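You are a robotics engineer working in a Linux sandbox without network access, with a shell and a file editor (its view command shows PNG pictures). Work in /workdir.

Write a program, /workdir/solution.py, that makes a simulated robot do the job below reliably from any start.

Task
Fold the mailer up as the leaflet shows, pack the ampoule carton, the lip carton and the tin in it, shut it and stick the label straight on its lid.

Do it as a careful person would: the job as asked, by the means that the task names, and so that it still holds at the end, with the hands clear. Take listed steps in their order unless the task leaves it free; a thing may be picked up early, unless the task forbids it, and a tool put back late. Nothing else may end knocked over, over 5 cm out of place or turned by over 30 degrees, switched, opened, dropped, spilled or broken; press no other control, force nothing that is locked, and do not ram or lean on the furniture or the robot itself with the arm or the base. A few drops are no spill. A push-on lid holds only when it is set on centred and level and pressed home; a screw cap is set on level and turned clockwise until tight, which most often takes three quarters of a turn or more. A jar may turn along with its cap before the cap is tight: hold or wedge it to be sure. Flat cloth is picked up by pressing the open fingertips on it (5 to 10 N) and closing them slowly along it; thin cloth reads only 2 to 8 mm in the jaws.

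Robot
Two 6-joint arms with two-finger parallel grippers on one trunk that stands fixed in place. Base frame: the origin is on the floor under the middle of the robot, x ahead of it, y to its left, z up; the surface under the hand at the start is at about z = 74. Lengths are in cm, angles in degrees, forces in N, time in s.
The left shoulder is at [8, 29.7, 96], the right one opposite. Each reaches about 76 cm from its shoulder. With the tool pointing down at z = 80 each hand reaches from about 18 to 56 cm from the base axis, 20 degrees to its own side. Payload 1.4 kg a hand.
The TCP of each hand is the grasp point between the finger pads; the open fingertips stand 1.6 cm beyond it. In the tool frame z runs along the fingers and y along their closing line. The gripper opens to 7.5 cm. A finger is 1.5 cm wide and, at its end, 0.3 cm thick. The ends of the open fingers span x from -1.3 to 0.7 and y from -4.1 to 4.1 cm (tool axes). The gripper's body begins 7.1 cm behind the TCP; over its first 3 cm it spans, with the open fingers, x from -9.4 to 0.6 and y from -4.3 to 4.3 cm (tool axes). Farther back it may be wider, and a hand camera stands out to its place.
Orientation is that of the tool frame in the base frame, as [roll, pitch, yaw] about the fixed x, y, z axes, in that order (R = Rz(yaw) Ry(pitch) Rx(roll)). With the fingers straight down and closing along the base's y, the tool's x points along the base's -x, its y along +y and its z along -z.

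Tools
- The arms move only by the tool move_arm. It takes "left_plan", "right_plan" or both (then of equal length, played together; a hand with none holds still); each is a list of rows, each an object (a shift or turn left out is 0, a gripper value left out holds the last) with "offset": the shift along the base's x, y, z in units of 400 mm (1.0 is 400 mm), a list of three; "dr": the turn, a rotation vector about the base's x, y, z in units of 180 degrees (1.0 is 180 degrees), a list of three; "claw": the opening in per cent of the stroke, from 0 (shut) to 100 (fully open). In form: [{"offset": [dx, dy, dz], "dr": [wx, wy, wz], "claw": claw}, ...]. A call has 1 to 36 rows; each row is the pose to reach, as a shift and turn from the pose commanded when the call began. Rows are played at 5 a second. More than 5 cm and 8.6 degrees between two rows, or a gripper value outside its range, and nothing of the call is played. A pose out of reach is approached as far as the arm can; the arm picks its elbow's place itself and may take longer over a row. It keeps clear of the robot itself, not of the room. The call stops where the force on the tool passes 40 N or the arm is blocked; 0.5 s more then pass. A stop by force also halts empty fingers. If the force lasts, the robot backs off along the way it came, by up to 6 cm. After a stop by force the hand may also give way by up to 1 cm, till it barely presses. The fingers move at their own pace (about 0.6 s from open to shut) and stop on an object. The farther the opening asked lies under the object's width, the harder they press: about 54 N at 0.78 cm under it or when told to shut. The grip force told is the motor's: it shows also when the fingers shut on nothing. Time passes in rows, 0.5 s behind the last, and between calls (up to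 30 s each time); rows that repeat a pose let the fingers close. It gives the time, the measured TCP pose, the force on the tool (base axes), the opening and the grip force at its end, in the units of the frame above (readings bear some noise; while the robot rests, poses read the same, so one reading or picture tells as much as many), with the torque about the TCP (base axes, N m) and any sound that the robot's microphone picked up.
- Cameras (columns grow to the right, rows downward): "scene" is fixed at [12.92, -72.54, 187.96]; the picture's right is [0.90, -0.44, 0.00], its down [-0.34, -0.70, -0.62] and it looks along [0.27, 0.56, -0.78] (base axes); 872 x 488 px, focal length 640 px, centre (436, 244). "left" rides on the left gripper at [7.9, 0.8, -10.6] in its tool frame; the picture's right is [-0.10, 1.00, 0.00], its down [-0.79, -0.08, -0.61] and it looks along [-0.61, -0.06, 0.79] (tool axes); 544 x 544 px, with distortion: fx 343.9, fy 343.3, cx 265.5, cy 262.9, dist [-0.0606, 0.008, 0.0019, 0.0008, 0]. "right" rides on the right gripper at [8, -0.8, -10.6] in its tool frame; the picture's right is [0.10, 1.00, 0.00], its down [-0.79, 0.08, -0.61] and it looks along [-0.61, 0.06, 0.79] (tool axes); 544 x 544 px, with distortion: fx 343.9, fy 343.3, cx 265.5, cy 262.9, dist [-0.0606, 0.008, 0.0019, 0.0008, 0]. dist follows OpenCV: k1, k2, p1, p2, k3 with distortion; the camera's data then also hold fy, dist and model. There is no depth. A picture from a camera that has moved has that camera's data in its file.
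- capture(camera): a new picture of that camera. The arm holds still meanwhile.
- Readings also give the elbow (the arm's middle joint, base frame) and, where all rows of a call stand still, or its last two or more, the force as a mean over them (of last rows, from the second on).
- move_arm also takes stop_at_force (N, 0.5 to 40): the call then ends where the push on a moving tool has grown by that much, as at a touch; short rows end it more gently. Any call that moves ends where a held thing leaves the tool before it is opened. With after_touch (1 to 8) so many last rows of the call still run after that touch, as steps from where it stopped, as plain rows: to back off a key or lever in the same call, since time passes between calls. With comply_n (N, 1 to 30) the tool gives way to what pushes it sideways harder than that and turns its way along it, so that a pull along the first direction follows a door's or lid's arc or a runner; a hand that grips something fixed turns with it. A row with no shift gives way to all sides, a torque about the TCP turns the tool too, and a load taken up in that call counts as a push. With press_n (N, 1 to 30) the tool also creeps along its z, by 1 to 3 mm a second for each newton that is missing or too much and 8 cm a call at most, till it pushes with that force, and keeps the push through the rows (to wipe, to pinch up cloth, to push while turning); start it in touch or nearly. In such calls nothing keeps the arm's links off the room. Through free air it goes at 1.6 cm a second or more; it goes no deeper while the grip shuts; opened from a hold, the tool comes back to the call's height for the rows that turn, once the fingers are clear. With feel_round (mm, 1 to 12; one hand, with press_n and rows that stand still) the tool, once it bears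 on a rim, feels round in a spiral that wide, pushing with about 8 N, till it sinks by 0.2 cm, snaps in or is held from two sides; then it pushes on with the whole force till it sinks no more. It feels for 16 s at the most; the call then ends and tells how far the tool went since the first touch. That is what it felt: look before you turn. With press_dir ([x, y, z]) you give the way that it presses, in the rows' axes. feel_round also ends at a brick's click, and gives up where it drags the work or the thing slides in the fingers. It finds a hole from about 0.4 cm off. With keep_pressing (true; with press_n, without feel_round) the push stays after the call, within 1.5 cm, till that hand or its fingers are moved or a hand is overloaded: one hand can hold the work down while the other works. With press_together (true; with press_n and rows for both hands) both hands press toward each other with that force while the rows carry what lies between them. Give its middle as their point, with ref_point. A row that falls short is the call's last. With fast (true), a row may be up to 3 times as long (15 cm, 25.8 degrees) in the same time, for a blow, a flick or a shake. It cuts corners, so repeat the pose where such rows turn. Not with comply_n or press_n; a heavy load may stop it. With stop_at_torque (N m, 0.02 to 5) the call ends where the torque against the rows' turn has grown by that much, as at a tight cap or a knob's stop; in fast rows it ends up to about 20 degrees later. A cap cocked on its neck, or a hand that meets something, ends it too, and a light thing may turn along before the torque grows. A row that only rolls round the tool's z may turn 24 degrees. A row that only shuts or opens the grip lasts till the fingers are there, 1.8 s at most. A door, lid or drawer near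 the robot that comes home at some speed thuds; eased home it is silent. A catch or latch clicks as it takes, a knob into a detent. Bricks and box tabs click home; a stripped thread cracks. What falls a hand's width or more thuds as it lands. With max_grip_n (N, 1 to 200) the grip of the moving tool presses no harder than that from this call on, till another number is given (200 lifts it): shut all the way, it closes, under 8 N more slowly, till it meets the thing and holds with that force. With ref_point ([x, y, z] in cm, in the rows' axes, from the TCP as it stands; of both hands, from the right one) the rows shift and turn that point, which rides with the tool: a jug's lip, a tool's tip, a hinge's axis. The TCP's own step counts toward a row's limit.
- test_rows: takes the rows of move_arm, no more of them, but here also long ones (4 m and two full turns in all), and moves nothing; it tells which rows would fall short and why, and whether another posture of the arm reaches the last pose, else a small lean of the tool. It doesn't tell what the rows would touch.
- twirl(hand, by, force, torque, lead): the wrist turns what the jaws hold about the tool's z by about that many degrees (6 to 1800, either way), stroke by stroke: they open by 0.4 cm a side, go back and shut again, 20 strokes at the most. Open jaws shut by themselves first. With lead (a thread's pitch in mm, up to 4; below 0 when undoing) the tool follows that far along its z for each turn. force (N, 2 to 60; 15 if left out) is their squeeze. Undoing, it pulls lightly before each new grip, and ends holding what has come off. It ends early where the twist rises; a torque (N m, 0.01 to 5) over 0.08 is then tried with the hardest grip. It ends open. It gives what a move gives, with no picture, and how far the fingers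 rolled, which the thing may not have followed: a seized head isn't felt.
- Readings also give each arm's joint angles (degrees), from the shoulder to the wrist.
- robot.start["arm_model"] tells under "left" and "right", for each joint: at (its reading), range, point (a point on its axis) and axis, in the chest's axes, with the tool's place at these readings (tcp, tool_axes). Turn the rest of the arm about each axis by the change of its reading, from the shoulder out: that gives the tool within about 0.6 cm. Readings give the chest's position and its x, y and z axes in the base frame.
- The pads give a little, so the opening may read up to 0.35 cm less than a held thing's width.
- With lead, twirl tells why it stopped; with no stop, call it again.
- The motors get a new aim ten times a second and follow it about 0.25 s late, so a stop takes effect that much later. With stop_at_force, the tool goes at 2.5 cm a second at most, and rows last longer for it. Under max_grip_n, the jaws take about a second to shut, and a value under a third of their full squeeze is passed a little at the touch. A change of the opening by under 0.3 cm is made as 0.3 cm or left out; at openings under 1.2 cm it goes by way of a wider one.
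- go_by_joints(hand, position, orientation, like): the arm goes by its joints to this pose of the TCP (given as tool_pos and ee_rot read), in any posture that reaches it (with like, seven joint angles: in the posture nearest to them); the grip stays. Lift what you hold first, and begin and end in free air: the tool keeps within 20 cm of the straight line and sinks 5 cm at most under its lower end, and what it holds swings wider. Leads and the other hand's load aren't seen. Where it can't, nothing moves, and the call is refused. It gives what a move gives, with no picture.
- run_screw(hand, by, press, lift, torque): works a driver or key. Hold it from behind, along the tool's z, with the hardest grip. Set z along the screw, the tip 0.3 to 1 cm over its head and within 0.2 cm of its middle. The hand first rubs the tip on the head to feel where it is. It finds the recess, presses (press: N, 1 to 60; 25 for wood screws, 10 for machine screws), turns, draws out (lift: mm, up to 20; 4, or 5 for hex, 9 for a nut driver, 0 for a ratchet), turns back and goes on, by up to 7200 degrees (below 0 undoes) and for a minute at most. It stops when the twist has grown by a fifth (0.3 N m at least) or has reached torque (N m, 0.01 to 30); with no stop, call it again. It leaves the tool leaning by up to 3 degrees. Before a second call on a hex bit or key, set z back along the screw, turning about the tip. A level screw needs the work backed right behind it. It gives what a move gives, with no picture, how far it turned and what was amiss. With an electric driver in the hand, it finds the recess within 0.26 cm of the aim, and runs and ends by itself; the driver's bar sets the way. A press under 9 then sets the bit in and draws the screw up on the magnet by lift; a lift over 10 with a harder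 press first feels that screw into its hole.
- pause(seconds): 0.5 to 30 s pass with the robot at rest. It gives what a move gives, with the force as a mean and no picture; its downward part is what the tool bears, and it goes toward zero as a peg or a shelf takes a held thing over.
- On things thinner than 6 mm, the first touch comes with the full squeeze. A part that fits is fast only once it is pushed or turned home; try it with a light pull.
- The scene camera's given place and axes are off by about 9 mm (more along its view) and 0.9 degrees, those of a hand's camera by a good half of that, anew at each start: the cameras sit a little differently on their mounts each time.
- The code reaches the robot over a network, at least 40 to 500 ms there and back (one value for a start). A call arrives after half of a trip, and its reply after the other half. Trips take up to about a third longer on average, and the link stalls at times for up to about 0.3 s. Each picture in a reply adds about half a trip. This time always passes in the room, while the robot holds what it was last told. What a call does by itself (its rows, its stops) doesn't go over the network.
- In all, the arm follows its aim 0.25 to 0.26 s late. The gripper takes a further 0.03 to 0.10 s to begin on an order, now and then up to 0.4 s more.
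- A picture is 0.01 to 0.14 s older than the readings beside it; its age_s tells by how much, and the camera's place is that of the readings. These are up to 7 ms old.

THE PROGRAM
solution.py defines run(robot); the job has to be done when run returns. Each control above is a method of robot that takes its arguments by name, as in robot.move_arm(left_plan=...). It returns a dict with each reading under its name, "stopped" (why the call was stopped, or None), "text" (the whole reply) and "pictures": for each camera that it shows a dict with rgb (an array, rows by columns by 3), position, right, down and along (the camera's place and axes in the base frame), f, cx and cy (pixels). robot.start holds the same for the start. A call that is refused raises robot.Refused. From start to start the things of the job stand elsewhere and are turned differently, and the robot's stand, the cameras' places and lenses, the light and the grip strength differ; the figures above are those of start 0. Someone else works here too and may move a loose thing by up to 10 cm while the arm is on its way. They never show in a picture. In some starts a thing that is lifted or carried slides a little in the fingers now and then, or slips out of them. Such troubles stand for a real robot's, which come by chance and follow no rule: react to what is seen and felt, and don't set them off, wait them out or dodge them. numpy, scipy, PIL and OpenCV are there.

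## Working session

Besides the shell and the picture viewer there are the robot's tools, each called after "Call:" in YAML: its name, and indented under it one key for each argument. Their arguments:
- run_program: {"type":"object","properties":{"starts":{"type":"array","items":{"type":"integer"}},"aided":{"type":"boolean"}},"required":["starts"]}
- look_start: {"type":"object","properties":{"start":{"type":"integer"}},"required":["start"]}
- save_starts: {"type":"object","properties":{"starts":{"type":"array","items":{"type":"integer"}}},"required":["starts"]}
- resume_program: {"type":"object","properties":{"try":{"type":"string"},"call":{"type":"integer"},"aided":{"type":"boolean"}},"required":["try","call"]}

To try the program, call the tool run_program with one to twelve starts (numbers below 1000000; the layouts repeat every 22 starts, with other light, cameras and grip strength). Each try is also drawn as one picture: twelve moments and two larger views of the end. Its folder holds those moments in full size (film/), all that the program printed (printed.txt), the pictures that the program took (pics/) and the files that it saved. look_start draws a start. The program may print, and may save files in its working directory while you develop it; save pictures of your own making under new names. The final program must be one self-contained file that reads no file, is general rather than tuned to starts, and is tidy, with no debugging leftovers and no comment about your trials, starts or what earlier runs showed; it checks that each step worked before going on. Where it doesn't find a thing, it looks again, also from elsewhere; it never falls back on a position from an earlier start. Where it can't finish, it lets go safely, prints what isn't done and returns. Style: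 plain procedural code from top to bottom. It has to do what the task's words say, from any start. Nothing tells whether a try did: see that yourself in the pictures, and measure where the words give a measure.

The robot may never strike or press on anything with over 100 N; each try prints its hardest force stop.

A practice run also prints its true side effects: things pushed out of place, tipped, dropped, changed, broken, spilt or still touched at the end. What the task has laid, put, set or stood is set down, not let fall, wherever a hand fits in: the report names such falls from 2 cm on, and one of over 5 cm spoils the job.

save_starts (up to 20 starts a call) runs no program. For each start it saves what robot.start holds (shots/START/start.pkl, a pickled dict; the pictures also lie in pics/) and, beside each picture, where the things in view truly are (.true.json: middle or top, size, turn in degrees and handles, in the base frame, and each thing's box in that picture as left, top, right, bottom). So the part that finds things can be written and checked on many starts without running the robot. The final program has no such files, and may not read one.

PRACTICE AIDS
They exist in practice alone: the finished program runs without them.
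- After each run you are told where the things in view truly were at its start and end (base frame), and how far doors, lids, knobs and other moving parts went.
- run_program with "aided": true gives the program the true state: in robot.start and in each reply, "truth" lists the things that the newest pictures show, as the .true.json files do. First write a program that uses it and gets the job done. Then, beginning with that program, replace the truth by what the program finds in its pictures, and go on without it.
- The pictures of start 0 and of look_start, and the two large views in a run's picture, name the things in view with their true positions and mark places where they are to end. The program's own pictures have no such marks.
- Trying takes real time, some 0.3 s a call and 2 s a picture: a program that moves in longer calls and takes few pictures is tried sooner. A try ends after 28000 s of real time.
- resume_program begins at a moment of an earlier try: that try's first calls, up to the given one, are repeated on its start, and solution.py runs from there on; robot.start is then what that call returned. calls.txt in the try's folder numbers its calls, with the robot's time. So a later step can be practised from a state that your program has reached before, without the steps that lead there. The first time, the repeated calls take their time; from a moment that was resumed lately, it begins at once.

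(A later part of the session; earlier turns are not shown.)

```bash
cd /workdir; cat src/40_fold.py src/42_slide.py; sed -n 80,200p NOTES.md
```

```text
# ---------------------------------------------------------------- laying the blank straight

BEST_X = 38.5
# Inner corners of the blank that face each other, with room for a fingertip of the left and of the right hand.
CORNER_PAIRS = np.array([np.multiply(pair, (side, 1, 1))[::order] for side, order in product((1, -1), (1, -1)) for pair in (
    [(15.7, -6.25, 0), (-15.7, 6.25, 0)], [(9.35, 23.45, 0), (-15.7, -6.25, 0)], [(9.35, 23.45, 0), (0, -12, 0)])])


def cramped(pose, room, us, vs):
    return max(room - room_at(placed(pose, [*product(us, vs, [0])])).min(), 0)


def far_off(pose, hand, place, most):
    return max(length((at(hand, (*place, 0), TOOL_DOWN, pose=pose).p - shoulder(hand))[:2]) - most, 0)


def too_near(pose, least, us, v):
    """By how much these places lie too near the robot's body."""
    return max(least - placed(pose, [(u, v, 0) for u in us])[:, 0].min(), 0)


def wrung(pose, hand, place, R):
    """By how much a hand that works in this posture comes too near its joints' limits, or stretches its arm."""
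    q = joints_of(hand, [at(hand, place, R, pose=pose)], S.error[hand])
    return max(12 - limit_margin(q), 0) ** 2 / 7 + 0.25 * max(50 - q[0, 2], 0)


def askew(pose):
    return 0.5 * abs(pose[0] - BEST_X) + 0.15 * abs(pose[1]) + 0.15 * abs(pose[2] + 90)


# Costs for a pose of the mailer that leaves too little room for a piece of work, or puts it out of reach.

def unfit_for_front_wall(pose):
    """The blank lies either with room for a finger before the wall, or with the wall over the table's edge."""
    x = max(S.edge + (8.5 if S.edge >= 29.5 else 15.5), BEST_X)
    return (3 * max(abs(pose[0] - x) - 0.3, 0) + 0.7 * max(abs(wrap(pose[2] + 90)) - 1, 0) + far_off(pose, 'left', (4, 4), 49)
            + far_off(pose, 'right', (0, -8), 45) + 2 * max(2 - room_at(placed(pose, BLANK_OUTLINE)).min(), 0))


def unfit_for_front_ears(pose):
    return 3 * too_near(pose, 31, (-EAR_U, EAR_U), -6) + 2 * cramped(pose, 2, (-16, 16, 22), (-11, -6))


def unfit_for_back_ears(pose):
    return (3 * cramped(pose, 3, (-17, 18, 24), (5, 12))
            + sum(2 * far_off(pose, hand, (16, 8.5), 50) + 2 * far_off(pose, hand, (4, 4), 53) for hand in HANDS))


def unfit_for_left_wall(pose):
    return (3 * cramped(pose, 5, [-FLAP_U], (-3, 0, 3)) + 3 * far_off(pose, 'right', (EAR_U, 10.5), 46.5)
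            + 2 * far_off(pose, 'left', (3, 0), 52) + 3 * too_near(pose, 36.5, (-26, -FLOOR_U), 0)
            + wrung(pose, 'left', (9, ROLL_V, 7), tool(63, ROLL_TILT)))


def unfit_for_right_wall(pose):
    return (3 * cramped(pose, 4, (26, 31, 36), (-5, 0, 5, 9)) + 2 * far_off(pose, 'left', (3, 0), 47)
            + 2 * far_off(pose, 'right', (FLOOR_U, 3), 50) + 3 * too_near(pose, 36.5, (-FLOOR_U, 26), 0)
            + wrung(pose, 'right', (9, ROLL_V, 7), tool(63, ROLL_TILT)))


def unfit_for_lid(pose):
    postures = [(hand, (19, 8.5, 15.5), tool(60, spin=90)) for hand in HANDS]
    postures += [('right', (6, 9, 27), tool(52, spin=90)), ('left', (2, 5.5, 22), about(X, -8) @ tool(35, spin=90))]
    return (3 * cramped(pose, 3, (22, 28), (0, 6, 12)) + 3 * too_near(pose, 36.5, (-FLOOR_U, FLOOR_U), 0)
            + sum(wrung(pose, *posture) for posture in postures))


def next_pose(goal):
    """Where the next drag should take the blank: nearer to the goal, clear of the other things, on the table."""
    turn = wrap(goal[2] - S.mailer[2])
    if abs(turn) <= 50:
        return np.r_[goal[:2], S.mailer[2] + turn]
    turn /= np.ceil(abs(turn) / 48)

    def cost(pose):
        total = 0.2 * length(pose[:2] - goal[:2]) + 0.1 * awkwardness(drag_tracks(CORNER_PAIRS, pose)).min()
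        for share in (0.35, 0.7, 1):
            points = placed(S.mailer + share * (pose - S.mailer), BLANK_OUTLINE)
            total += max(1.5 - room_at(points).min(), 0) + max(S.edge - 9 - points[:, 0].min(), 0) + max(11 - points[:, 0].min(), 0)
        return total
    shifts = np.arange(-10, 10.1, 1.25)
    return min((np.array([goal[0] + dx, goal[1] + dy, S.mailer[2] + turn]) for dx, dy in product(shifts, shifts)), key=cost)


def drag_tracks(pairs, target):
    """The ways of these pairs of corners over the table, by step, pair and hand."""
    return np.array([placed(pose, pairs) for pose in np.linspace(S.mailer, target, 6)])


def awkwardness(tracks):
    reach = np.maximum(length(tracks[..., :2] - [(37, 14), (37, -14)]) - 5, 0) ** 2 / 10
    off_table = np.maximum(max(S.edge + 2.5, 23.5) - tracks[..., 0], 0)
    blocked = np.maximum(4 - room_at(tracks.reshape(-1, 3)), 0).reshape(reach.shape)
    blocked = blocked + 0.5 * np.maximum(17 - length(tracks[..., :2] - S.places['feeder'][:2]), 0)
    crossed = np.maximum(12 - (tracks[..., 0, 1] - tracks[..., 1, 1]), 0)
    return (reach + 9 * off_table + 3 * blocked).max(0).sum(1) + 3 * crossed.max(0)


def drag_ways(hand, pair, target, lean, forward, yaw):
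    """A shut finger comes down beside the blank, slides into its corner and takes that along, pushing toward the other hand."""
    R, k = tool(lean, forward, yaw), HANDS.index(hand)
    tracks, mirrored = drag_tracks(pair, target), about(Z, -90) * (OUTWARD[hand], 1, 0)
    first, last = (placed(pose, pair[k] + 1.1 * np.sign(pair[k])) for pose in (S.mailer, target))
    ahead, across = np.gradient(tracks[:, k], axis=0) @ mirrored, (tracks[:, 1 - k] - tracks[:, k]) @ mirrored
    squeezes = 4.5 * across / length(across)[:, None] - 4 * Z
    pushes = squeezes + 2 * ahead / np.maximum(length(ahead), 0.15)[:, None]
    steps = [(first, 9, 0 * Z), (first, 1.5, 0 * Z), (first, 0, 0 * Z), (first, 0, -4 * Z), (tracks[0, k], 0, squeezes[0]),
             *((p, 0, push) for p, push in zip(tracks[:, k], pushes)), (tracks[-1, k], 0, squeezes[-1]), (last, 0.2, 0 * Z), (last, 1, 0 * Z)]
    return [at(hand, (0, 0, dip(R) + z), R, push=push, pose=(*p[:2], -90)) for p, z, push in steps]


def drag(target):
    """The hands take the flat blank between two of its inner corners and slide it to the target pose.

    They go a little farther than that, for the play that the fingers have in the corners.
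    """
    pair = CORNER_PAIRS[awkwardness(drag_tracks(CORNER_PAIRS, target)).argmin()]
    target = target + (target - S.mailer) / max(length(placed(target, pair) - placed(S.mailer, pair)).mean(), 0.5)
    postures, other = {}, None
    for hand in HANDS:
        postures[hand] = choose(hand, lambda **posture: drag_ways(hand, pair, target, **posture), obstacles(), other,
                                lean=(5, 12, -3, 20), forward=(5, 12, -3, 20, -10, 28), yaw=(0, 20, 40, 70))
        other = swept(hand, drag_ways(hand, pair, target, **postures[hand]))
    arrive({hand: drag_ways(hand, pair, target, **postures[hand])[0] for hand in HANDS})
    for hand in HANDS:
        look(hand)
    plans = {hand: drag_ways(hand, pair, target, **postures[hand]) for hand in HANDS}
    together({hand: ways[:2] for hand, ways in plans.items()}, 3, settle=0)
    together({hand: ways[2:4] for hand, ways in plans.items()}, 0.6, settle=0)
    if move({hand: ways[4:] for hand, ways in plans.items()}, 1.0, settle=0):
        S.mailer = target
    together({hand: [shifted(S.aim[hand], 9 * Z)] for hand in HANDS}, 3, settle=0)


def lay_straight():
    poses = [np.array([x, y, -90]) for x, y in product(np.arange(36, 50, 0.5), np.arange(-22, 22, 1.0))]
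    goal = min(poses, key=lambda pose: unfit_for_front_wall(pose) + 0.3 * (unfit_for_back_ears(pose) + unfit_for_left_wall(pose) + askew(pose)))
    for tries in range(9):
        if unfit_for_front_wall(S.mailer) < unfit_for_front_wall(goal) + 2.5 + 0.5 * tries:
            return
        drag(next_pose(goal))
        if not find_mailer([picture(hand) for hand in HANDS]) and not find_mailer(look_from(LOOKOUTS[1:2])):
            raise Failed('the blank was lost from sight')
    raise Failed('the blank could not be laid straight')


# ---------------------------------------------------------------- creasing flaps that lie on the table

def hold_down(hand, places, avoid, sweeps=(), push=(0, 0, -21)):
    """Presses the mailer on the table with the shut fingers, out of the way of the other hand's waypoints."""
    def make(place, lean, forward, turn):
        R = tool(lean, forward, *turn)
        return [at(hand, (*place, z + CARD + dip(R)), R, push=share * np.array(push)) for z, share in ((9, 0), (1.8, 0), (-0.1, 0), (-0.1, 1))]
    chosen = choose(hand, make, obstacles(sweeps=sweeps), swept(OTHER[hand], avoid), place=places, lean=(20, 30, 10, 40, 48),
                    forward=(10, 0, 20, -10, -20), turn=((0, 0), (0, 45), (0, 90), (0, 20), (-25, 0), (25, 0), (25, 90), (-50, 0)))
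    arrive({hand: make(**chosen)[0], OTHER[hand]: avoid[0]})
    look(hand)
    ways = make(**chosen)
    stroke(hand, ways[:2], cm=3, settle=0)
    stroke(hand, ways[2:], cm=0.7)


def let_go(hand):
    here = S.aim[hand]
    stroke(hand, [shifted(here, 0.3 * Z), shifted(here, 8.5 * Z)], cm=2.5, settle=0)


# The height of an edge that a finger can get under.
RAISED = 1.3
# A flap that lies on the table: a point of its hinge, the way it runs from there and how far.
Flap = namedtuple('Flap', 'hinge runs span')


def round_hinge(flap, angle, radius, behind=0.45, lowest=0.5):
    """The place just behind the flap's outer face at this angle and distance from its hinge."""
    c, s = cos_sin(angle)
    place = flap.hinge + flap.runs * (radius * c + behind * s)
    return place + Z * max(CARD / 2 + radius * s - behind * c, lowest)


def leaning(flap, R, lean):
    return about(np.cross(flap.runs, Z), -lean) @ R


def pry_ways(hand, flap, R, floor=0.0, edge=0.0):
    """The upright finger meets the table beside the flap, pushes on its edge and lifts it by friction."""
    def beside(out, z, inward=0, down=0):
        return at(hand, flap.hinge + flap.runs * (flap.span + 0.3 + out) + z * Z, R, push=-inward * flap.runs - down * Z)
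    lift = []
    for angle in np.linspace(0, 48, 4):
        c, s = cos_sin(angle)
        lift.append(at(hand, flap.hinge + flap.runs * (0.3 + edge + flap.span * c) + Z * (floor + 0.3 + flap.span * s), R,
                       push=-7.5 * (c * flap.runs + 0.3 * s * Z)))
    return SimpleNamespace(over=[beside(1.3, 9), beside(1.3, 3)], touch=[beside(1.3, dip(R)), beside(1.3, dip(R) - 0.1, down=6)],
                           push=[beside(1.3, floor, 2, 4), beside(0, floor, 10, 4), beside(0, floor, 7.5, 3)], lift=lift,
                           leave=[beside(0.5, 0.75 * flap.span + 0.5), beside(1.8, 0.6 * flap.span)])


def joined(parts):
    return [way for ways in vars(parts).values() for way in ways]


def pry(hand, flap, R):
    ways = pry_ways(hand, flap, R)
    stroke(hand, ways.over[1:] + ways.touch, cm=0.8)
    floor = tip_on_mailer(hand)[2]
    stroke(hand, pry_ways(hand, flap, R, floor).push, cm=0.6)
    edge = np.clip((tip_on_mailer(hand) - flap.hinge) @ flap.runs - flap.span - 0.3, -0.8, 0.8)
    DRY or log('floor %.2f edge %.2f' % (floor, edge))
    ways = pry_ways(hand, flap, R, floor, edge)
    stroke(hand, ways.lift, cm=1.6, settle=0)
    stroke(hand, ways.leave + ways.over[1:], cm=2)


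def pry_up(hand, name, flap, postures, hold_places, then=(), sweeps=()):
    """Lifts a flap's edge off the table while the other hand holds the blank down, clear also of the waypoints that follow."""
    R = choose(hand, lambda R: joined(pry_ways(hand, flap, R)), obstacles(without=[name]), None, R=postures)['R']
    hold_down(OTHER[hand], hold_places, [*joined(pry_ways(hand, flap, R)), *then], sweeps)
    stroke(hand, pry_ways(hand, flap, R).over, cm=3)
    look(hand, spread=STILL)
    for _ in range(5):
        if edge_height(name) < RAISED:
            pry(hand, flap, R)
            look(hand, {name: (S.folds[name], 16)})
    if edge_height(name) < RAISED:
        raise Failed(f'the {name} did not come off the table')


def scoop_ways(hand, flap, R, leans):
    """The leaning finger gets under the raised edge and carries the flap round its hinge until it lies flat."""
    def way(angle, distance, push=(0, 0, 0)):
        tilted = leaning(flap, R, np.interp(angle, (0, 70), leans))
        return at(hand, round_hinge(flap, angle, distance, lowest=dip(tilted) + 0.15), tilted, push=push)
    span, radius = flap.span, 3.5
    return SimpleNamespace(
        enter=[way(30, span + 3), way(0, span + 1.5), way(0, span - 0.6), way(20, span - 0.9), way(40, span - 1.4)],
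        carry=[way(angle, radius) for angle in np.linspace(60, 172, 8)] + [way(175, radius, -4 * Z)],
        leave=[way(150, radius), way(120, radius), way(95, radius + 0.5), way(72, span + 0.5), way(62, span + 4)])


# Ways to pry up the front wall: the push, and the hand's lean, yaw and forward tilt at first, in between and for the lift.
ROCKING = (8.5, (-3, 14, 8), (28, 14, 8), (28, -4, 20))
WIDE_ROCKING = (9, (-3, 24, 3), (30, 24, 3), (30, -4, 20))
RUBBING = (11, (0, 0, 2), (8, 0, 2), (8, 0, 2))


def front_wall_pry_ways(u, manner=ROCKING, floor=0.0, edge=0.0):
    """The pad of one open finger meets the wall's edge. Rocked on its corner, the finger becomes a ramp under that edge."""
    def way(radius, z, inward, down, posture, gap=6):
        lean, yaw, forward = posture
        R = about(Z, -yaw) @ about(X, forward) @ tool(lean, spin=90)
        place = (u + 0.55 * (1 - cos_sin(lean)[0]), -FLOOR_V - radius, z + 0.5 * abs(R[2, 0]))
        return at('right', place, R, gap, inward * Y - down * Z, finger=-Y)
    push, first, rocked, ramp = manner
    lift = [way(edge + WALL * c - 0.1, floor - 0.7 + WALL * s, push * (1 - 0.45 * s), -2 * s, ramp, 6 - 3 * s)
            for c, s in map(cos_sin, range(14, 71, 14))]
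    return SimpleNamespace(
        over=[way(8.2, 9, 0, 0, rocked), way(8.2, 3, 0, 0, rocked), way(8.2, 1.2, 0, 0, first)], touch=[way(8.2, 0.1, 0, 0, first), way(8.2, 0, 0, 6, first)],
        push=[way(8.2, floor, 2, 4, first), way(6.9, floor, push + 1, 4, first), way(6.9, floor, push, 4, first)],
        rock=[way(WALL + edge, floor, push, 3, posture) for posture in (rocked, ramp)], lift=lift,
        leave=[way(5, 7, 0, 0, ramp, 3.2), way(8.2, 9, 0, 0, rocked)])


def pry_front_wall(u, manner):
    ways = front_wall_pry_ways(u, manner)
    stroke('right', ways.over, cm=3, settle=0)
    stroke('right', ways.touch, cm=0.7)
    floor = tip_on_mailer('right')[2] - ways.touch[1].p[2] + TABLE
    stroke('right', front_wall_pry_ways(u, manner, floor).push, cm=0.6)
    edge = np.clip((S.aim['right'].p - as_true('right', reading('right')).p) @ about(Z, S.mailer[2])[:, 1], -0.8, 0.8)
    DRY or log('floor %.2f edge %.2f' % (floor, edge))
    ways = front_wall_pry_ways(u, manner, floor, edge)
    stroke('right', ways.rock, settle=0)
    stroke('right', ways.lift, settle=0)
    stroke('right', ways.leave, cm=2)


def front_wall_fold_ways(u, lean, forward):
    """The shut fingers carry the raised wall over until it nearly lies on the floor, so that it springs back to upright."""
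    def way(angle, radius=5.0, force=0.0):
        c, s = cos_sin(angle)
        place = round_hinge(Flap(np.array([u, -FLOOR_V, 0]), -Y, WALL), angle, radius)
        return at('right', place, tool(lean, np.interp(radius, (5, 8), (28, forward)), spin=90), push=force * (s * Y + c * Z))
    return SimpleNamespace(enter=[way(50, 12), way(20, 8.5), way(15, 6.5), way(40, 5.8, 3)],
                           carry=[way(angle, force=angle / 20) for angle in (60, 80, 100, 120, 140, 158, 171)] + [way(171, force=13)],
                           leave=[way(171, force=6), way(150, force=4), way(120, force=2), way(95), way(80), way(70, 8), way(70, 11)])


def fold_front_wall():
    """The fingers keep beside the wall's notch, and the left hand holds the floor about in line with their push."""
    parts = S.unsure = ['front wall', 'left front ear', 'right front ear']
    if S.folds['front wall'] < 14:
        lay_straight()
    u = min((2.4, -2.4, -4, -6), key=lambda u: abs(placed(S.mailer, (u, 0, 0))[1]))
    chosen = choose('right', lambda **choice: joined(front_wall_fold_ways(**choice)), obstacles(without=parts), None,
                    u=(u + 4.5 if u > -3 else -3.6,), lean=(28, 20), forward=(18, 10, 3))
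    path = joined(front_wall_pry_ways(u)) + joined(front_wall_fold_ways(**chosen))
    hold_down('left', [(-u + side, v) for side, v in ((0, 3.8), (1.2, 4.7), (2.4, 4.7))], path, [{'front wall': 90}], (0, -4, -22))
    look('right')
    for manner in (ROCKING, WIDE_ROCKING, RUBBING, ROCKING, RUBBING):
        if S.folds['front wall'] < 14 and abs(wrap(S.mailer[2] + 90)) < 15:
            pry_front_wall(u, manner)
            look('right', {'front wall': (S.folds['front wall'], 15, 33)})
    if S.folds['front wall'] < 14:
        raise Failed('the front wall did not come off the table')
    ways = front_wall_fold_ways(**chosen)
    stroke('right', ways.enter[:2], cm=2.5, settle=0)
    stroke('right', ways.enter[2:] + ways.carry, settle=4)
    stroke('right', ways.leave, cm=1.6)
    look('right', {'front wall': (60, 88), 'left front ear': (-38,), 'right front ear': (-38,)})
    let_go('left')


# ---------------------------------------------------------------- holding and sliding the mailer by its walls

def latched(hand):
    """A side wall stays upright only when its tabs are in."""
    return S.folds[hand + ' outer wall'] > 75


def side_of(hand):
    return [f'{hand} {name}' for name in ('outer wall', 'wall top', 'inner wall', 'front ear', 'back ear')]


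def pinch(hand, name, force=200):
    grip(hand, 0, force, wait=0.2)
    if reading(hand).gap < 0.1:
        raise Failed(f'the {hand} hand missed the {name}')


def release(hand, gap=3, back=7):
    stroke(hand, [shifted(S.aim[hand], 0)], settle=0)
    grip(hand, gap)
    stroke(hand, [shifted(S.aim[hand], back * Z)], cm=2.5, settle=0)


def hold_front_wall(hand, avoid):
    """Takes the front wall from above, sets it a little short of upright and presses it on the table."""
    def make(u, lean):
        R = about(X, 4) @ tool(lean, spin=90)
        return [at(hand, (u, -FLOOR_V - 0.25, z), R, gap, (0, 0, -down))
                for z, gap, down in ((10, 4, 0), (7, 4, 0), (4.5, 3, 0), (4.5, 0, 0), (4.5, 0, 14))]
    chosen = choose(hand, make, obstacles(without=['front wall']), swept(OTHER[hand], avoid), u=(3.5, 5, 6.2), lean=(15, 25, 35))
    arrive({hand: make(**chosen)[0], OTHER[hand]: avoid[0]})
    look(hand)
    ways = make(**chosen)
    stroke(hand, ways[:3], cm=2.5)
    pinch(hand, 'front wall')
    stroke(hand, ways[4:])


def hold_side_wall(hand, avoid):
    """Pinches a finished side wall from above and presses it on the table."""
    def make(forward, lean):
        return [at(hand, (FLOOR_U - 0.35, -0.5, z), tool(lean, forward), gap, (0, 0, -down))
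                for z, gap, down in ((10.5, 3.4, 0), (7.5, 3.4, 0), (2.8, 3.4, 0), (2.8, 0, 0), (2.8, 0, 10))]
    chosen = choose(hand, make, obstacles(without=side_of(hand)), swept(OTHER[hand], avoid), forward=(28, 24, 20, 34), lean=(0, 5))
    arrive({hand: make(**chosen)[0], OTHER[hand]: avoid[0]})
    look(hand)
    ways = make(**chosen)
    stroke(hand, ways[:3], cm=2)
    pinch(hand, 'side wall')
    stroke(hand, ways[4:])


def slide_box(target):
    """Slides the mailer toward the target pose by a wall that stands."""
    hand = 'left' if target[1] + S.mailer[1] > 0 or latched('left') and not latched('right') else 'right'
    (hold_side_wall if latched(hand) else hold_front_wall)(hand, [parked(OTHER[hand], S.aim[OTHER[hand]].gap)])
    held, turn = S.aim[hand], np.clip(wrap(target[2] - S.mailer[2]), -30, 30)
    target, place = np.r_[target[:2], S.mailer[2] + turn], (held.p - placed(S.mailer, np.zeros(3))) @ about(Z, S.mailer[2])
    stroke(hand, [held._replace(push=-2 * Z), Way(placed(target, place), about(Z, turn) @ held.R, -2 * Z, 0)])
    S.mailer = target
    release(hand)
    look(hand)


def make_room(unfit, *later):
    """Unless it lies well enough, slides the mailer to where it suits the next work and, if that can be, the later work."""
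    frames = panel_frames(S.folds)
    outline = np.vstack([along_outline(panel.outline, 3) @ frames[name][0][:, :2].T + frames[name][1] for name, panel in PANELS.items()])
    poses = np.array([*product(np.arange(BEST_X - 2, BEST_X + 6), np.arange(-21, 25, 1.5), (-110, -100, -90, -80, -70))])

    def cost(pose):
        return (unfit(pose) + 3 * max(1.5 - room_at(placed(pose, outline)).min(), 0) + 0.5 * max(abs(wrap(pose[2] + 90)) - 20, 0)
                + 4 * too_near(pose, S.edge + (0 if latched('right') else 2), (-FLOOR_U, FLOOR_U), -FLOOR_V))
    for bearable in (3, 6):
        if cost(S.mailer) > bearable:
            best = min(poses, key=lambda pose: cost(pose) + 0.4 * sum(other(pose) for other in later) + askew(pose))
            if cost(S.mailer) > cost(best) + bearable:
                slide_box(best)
```

```bash
cd /workdir; cat src/44_ears.py src/45_walls.py; cat dev/lg; cat dev/all.py; cat dev/mk
```

```text
# ---------------------------------------------------------------- folding flaps that stand

def lead_round(hand, ways):
    """Goes through waypoints whose push is a mere direction, with the force that the crease is felt to need.

    The hand that holds the mailer pushes against it.
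    """
    holder, force = S.aim[OTHER[hand]], 0.0
    for way in ways:
        push = force * way.push
        together({hand: [way._replace(push=push)], OTHER[hand]: [holder._replace(push=holder.push - 0.8 * push * (1, 1, 0))]}, 1.5)
        force = np.clip(felt(hand) @ way.push, 0, 11)


def pinch_fold_ways(hand, hinge, runs, toward, R, radius, start, flat=True):
    """One open finger leads a standing flap round its hinge; both may then press it flat on the panel it hangs on."""
    def way(angle, push=0.0, behind=0.5, room=1.0):
        c, s = cos_sin(angle)
        height = radius * s - behind * c
        gap = (max(height, 0.6) if angle < 90 else height) + room
        return at(hand, hinge + runs * (radius * c + behind * s) + toward * height, R, gap, push * (toward * c - runs * s), toward)

    def off(near):
        return shifted(near, -6.5 * near.R[:, 2])
    first = min(start, 20) - 20
    entry = way(first, behind=1.3, room=2.2)
    parts = SimpleNamespace(enter=[off(entry), entry], carry=[way(angle, 1) for angle in (*np.linspace(first + 30, 90, 7), 105, 120)])
    if flat:
        parts.carry.append(way(135, 1))
        parts.close = [way(145, room=0.15)]
        parts.shut = [at(hand, hinge - 0.75 * radius * runs + 0.15 * toward, R)]
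        parts.leave = [way(150, room=0.3), way(130), way(110), way(90, behind=1.0), off(way(90, behind=1.0))]
    else:
        parts.close = [way(100)]
        parts.leave = [way(80), way(55, behind=1.0), off(way(55, behind=1.0))]
    return parts


def pinch_fold(hand, ways, pressed=0.0):
    holder = S.aim[OTHER[hand]]
    stroke(hand, ways.enter, cm=2.5, settle=0)
    lead_round(hand, ways.carry)
    together({hand: ways.close, OTHER[hand]: [holder]})
    if pressed:
        stroke(hand, ways.shut, settle=round(5 * pressed), max_grip_n=40)


def fold_front_ear(hand):
    make_room(unfit_for_front_ears, unfit_for_back_ears, unfit_for_left_wall)
    name = hand + ' front ear'

    def make(lean, forward):
        hinge = np.array([EAR_U + 0.3, -FLOOR_V - 0.15, 2.6])
        return pinch_fold_ways(hand, hinge, X, Y, tool(lean, forward, spin=90), 3.6, min(S.folds[name], -20))
    chosen = choose(hand, lambda **choice: joined(make(**choice)), obstacles(without=[name, 'front wall']), None,
                    lean=(28, 20, 12), forward=(6, 0))
    S.unsure = [name, 'front wall']
    hold_front_wall(OTHER[hand], joined(make(**chosen)))
    look(hand)
    ways = make(**chosen)
    pinch_fold(hand, ways, pressed=1.0)
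    stroke(hand, ways.leave, max_grip_n=200)
    look(hand, {name: (-30, 10, 50, 92)})
    release(OTHER[hand])


def fold_back_ear(hand):
    """The ear is folded flat on the lying back wall, so that it springs back to upright."""
    make_room(unfit_for_back_ears, unfit_for_left_wall)
    name, flap = hand + ' back ear', Flap(np.array([EAR_U, 8.5, 0]), X, 5.1)
    postures = [tool(0, forward, yaw) for yaw in (0, 15, 25) for forward in (8, 15, 22)]
    chosen = choose(hand, lambda **choice: joined(scoop_ways(hand, flap, **choice)), obstacles(without=[name]), None,
                    R=postures, leans=[(45, 45), (35, 40), (25, 35)])
    S.unsure = [name]
    pry_up(hand, name, flap, postures, [(3, 4), (5, 3.5)], joined(scoop_ways(hand, flap, **chosen)), [{name: 90}, {name: 130}])
    ways = scoop_ways(hand, flap, **chosen)
    stroke(hand, ways.enter[:1], cm=3, settle=0)
    stroke(hand, ways.enter[1:] + ways.carry, settle=8)
    stroke(hand, ways.leave, cm=1.8)
    look(hand, {name: (20, 55, 96)})
    let_go(OTHER[hand])


# ---------------------------------------------------------------- the back wall and the double side walls

def back_wall_ways(hand, start, end):
    """The fingers take the standing back ear from above and turn with it round the back wall's hinge."""
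    def way(angle, gap=0.0, back_off=0.0):
        R = tool(0, max(angle - start, 2 * back_off))
        pinch = np.array([EAR_U + 0.2, FLOOR_V, CARD / 2]) + about(X, angle) @ (0, 4.9, 2.9)
        return at(hand, pinch + (1.2 - back_off) * R[:, 2], R, gap)
    return SimpleNamespace(take=[way(start, 4, 7), way(start, 4, 4), way(start, 4)],
                           carry=[way(angle) for angle in np.linspace(start, end, 9)],
                           back=[way(angle) for angle in np.linspace(end, 0.5 * (end - 5), 4)],
                           leave=[way(0.5 * (end - 5), 4), way(0.5 * (end - 5), 4, 7)])


def raise_back_wall(hand):
    """Raises the back wall in two goes, as the wrist cannot turn far enough in one, and keeps hold of it."""
    path = joined(back_wall_ways(hand, S.folds['back wall'], 63)) + joined(back_wall_ways(hand, 27, 86))
    hold_down(OTHER[hand], [(3, -1), (5, -1), (1, -1)], path, [{'back wall': angle} for angle in (30, 60, 75, 88)], (0, 0, -8))
    for end in (63, 86)[int(S.folds['back wall'] > 18):]:
        stroke(hand, back_wall_ways(hand, S.folds['back wall'], end).take[:1], cm=2.5)
        look(hand, {'back wall': (S.folds['back wall'],)}, STILL)
        ways = back_wall_ways(hand, S.folds['back wall'], end)
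        stroke(hand, ways.take, cm=2)
        pinch(hand, 'back ear', 40)
        stroke(hand, ways.carry, degrees=5)
        if end < 80:
            stroke(hand, ways.back)
            grip(hand, 4)
            stroke(hand, ways.leave, cm=2.5)
        S.folds['back wall'] = end if end > 80 else 26
    let_go(OTHER[hand])


def lift_side_flap(hand):
    S.unsure = side_of(hand)[:3]
    postures = [tool(0, forward, yaw) for yaw in (0, 15) for forward in (5, 12, 18)]
    pry_up(hand, hand + ' inner wall', Flap(np.array([17.5, 0, 0]), X, FLAP_U - 17.5), postures, [(3, 0), (5, 0), (1, 0)])
    stroke(hand, [shifted(S.aim[hand], 5 * Z)], cm=2.5, settle=0)
    let_go(OTHER[hand])


# The hand that rolls a side wall keeps at this place along it, with its fingers tilted forward, clear of the lid's wing.
ROLL_V, ROLL_TILT = 3.2, 45


def roll_ways(hand, tilt):
    """The shut fingers raise the side flap; then one holds the outer wall while the other leads the inner wall down."""
    flap = Flap(np.array([FLOOR_U, ROLL_V, 0]), X, FLAP_U - FLOOR_U)

    def behind(angle, radius, lean, gap):
        R = tool(lean, np.interp(angle, (25, 72), (tilt, ROLL_TILT)))
        return at(hand, round_hinge(flap, angle, radius, lowest=0.65), R, gap, finger=Z)

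    def astride(outer, inner):
        across = np.array(inner) - outer
        R = tool(np.degrees(np.arctan2(across[1], -across[0])), ROLL_TILT)
        return at(hand, ((outer[0] + inner[0]) / 2, ROLL_V, (outer[1] + inner[1]) / 2), R, length(across))
    return SimpleNamespace(
        enter=[behind(25, 18, 45, 0), behind(0, 16, 45, 0), behind(0, 12, 45, 0)],
        carry=[behind(20, 11.3, 50, 0), behind(40, 10.8, 58, 2.5), behind(55, 10.6, 62, 5), behind(72, 10.6, 62, 7.3),
               behind(88, 10.6, 62, 7.3), astride((10.5, 3.6), (7.2, 10.2))],
        roll=[astride((10.45, 3.6), (6.1, 8.8)), astride((10.45, 3.6), (5.7, 7.1)), astride((10.45, 3.6), (6, 5.4)),
              astride((10.45, 3.4), (6.8, 3.7)), seating_way(hand, 3.4), seating_way(hand, 1.5)])


def seating_way(hand, gap, down=0):
    """The fingers lie astride the double wall, so low down that the palm comes onto its top."""
    return at(hand, (FLOOR_U + 0.1 - max(gap, 0.9) / 2, ROLL_V, 1.4 if down else 2), tool(0, ROLL_TILT), gap, (0, 0, -down))


def plan_roll(hand, other):
    return choose(hand, lambda tilt: joined(roll_ways(hand, tilt)), obstacles(without=side_of(hand)), other, tilt=(28, 24, 20, 15))['tilt']


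def roll_side(hand, tilt):
    """The palm presses on the rolled wall while the fingers, squeezing lightly, bring its tabs over the floor's slots."""
    parts = side_of(hand)
    S.unsure = parts[:3] + ['back wall', 'right back ear'] * (hand == 'left')
    travel(hand, roll_ways(hand, tilt).enter[0])
    look(hand)
    ways, clicks = roll_ways(hand, tilt), S.clicks
    stroke(hand, ways.enter, cm=1.8)
    stroke(hand, ways.carry + ways.roll)
    S.folds.update(zip(parts, (48, 35, 55)))
    S.bears_at[hand] = PALM
    for gap, down in ((0, 0), (1.4, 0), (0.92, 0), (0.92, 21), (0.5, 21), (1.4, 21), (0.92, 27), (0.5, 27), (1.4, 27), (0, 8), (1.4, 27)):
        if S.clicks == clicks:
            stroke(hand, [seating_way(hand, gap, down)], cm=0.7, settle=2)
    stroke(hand, [seating_way(hand, 1.4, 5)])
    S.bears_at[hand] = 0
    if S.clicks == clicks:
        raise Failed(f'the tabs of the {hand} wall did not click home')
    S.folds.update(zip(parts, (90, 90, 90, 90, 90)))
    S.unsure = []


def build_left_wall():
    """The right hand holds the back wall up by its ear until the left side wall holds it."""
    make_room(unfit_for_left_wall)
    if edge_height('left inner wall') < RAISED:
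        lift_side_flap('left')
    S.unsure = ['back wall', 'right back ear']
    raise_back_wall('right')
    stroke('right', [S.aim['right']._replace(push=-9 * Z)])
    roll_side('left', plan_roll('left', standing('right')))
    stroke('right', [shifted(S.aim['right'], 0)])
    grip('right', 3)
    here = S.aim['right']
    stroke('right', [shifted(here, 3 * Z - 4 * here.R[:, 2]), shifted(here, 8 * Z - 6 * here.R[:, 2])], cm=2)
    release('left', back=8)
    look('right', {'back wall': (87,), 'right back ear': (90,)})


def build_right_wall():
    make_room(unfit_for_right_wall, unfit_for_lid)
    if edge_height('right inner wall') < RAISED:
        lift_side_flap('right')
    tilt = plan_roll('right', None)
    hold_side_wall('left', joined(roll_ways('right', tilt)))
    roll_side('right', tilt)
    release('left')
    release('right', back=8)
    look('right')


def fold_next():
    """Takes the next step of folding the box. Tells whether there was one left."""
    ears = [(hand, end) for end in ('front', 'back') for hand in HANDS[::-1] if S.folds[f'{hand} {end} ear'] < 68 and not latched('left')]
    if S.folds['front wall'] < 74:
        fold_front_wall()
    elif ears:
        (fold_front_ear if ears[0][1] == 'front' else fold_back_ear)(ears[0][0])
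    elif not latched('left'):
        build_left_wall()
    elif not latched('right'):
        build_right_wall()
    else:
        return False
    return True
#!/bin/bash
# lg [run-number-or-dir] [grep pattern]
cd /workdir; if [ -z "$1" ] || [ "$1" = - ]; then d=$(ls -d runs/* | tail -1); else d=$(ls -d runs/$1* | tail -1); fi; echo $d; grep -E "${2:-.}" $d/log.txt | cut -c1-200; cat $d/printed.txt | tail -8
_run = run
def run(robot):
    global STAGES
    if RESUME:
        _begin = globals()['set_up']
        def resumed(robot):
            _begin(robot)
            STAGES[0] = (*STAGES[0][:2], False, 8)
        globals()['set_up'] = resumed
    STAGES = [(*s[:3], min(s[3], FAILS)) for s in STAGES]
    try: _run(robot); log('END', S.reply['time_s'], angles(S.reply), {k: (T[k]['centre'], T[k]['yaw']) for k in (*GOODS, 'label') if k in T})
    except Stop: log('STOPPED')
FAILS = 3
#!/usr/bin/env python3
"""mk TEST [-r cp.pkl] [-d starts...] [-u]: builds solution.py from src + dev aids, and dry-runs it"""
import sys,glob,base64,subprocess,os
os.chdir('/workdir'); a=sys.argv[1:]
parts=sorted(glob.glob('src/*.py'))+['dev/aid.py']+[a[0]]
s=''.join(open(p).read() for p in parts)
if '-r' in a: s+='RESUME = %r\n'%base64.b64encode(open(a[a.index('-r')+1],'rb').read())
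s+='''if DRY:
    run(Dry(int(sys.argv[1]))); builtins.print('dry ok', S.reply['time_s'], 's', S.robot.n, 'calls', len(S.robot.looks), 'looks')
'''
open('solution.py','w').write(s); compile(s,'solution.py','exec')
if '-d' in a:
    for k in a[a.index('-d')+1:]:
        if not k.isdigit(): break
        r=subprocess.run(['python3','solution.py',k]+(['-v'] if '-v' in a else []),capture_output=True,text=True)
        print('--- start',k); print('\n'.join(l for l in r.stdout.split('\n') if l and ' cap ' not in l and 'CHECKP' not in l)+r.stderr[-1200:])
```

```bash
cd /workdir; for s in 3 10; do echo "#### $s"; grep -nE '^==|PRINT|BAD|END' runs/073_start$s/log.txt | cut -c1-260 | tail -45; done; ls runs/073_start3
```

```text
#### 3
14:== 012_fold_front_wall t=18.7
51:== 040_fold_front_ear_right t=78.8
78:== 065_fold_front_ear_left t=110.6
105:== 090_fold_back_ear_right t=141.7
136:== 118_fold_back_ear_left t=189.5
157:== 136_build_left_wall t=219.9
211:== 186_build_right_wall t=306.8
303:== 268_take_good_ampoule_carton t=449.0
311:== 275_lay_good_left_ampoule_carton t=462.1
322:== 282_take_good_lip_carton t=474.3
331:== 290_lay_good_left_lip_carton t=495.9
343:== 299_take_good_tin t=513.2
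351:== 306_lay_good_left_tin t=530.0
361:== 313_fold_lid_flaps t=540.6
419:== 369_shut_lid t=614.2
427:   fit l BAD sh 0.44 st 0.25 n501 cam 0.0 0.1 M 39.0 -0.2 -91 (d -0.4 -0.2 0.2) l:56/51 tf:90/47
428:PRINT Trying again, as the mailer is not as expected.
445:== 392_shut_lid t=665.3
452:   fit l BAD sh 0.30 st 0.32 n217 cam 0.0 0.0 M 39.3 -1.4 -90 (d -4.9 -0.1 0.5) l:110/52 tf:90/59
453:PRINT Trying again, as the mailer is not as expected.
476:PRINT Trying again, as the right hand missed the side wall.
500:PRINT Stopped, as the right hand missed the side wall. Not done: shutting the lid, sticking the label on.
505:END 777.0 46.0,-0.6,-89 t0 lfe:90 liw:93 llW:89 low:90 lwT:87 rfe:90 rlW:103 row:90 rwT:89 {'ampoule carton': ([46.9, -0.4, 75.1], 1.0), 'lip carton': ([46.6, -0.5, 76.7], -87.0), 'tin': ([47.1, -0.8, 78.3], 83.0), 'label': ([41.6, -39.6, 81.5], -84.0)}
#### 10
140:== 108_fold_front_ear_left t=187.5
167:== 133_fold_back_ear_right t=220.7
205:== 166_fold_back_ear_left t=280.4
225:== 183_build_left_wall t=312.0
280:== 233_build_right_wall t=406.1
363:== 305_take_good_ampoule_carton t=538.4
371:== 312_lay_good_left_ampoule_carton t=555.0
383:== 320_take_good_lip_carton t=571.2
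392:== 327_lay_good_left_lip_carton t=591.7
402:PRINT Trying again, as the lip carton is not seen to lie well in the box.
422:== 349_take_good_tin t=632.6
430:== 356_lay_good_left_tin t=652.0
440:== 363_fold_lid_flaps t=663.7
498:== 418_shut_lid t=742.5
507:   fit l BAD sh 0.05 st 0.73 n830 cam 0.0 0.0 M 33.0 2.6 -96 (d 15.3 1.8 -13.3) l:71/26 tf:90/50
508:PRINT Trying again, as the mailer is not as expected.
519:   fit l BAD sh 0.27 st 0.22 n855 cam 0.0 0.0 M 22.9 3.9 190 (d 5.2 3.1 -86.7) l:93/26 tf:90/50
520:   fit r BAD sh 0.28 st 0.23 n655 cam 0.0 0.1 M 24.9 0.2 4 (d 7.2 -0.6 87.3) l:93/26 tf:90/50
522:   fit l BAD sh 0.29 st 0.29 n315 cam 0.0 0.0 M 31.6 4.5 -83 (d 13.9 3.7 0.1) l:95/26 tf:90/50
523:   fit l BAD sh 0.08 st 2.40 n277 cam 0.0 0.0 M 31.7 4.6 -83 (d 14.0 3.8 -0.0) l:69/26 tf:90/50
524:   fit r BAD sh 0.00 st 1.73 n155 cam 0.0 0.0 M 31.7 4.6 -83 (d 14.0 3.8 -0.0) l:95/26 tf:90/50
526:== 442_take_label t=796.8
529:PRINT Trying again, as the label is no longer where it was.
539:   fit l BAD sh 0.28 st 0.23 n831 cam 0.0 0.0 M 22.8 4.0 191 (d 5.1 3.2 -86.1) l:95/26 tf:90/50
540:   fit r BAD sh 0.25 st 0.24 n771 cam 0.0 0.0 M 25.0 0.1 2 (d 7.3 -0.7 85.0) l:95/26 tf:90/50
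542:   fit l BAD sh 0.30 st 0.29 n317 cam 0.0 0.0 M 31.6 4.5 -83 (d 13.9 3.7 0.4) l:95/26 tf:90/50
543:   fit l BAD sh 0.06 st 2.65 n220 cam 0.0 0.0 M 31.7 4.6 -83 (d 14.0 3.8 0.5) l:95/26 tf:90/50
544:   fit r BAD sh 0.00 st 1.79 n153 cam 0.0 0.0 M 31.7 4.6 -83 (d 14.0 3.8 0.5) l:95/26 tf:90/50
546:== 459_take_label t=833.2
549:PRINT Trying again, as the label is no longer where it was.
559:   fit l BAD sh 0.28 st 0.23 n851 cam 0.0 0.0 M 22.9 3.8 190 (d 5.2 3.0 -87.4) l:95/26 tf:90/50
560:   fit r BAD sh 0.29 st 0.25 n661 cam 0.0 0.1 M 24.9 0.4 5 (d 7.2 -0.4 88.1) l:95/26 tf:90/50
562:   fit l BAD sh 0.29 st 0.29 n321 cam 0.0 0.0 M 31.6 4.5 -83 (d 13.9 3.7 0.5) l:95/26 tf:90/50
563:   fit l BAD sh 0.06 st 2.58 n233 cam 0.0 0.0 M 31.7 4.6 -83 (d 14.0 3.8 0.5) l:95/26 tf:90/50
564:   fit r BAD sh 0.00 st 1.62 n156 cam 0.0 0.0 M 31.7 4.6 -82 (d 14.0 3.8 0.5) l:95/26 tf:90/50
566:== 476_take_label t=866.6
569:PRINT Trying again, as the label is no longer where it was.
579:   fit l BAD sh 0.27 st 0.23 n827 cam 0.0 0.0 M 22.8 4.0 191 (d 5.1 3.2 -86.4) l:95/26 tf:90/50
580:   fit r BAD sh 0.24 st 0.25 n779 cam 0.0 0.1 M 25.0 0.1 2 (d 7.3 -0.7 85.1) l:95/26 tf:90/50
582:   fit l BAD sh 0.30 st 0.28 n314 cam 0.0 0.0 M 31.6 4.5 -83 (d 13.9 3.7 0.1) l:95/26 tf:90/50
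583:   fit l BAD sh 0.06 st 3.02 n248 cam 0.0 0.0 M 31.7 4.6 -83 (d 14.0 3.8 0.0) l:95/26 tf:90/50
584:   fit r BAD sh 0.00 st 1.58 n151 cam 0.0 0.0 M 31.7 4.6 -83 (d 14.0 3.8 0.0) l:95/26 tf:90/50
586:== 493_take_label t=899.9
589:PRINT Stopped, as the label is no longer where it was. Not done: sticking the label on.
593:END 918.3 17.7,0.8,-83 t90 lfe:90 liw:98 llW:93 low:90 lwT:82 rfe:90 riw:95 rlW:103 row:90 rwT:84 {'ampoule carton': ([18.6, 1.3, 76.9], 170.0), 'lip carton': ([20.2, 1.8, 76.6], 97.0), 'tin': ([21.8, 2.5, 77.0], -83.0), 'label': ([45.0, -23.0, 74.0], -97.
calls.txt
cp_012_fold_front_wall.pkl
cp_040_fold_front_ear_right.pkl
cp_065_fold_front_ear_left.pkl
cp_090_fold_back_ear_right.pkl
cp_118_fold_back_ear_left.pkl
cp_136_build_left_wall.pkl
cp_186_build_right_wall.pkl
cp_268_take_good_ampoule_carton.pkl
cp_275_lay_good_left_ampoule_carton.pkl
cp_282_take_good_lip_carton.pkl
cp_290_lay_good_left_lip_carton.pkl
cp_299_take_good_tin.pkl
cp_306_lay_good_left_tin.pkl
cp_313_fold_lid_flaps.pkl
cp_369_shut_lid.pkl
cp_392_shut_lid.pkl
film
film.png
log.txt
looks.pkl
pics
printed.txt
solution.py
```

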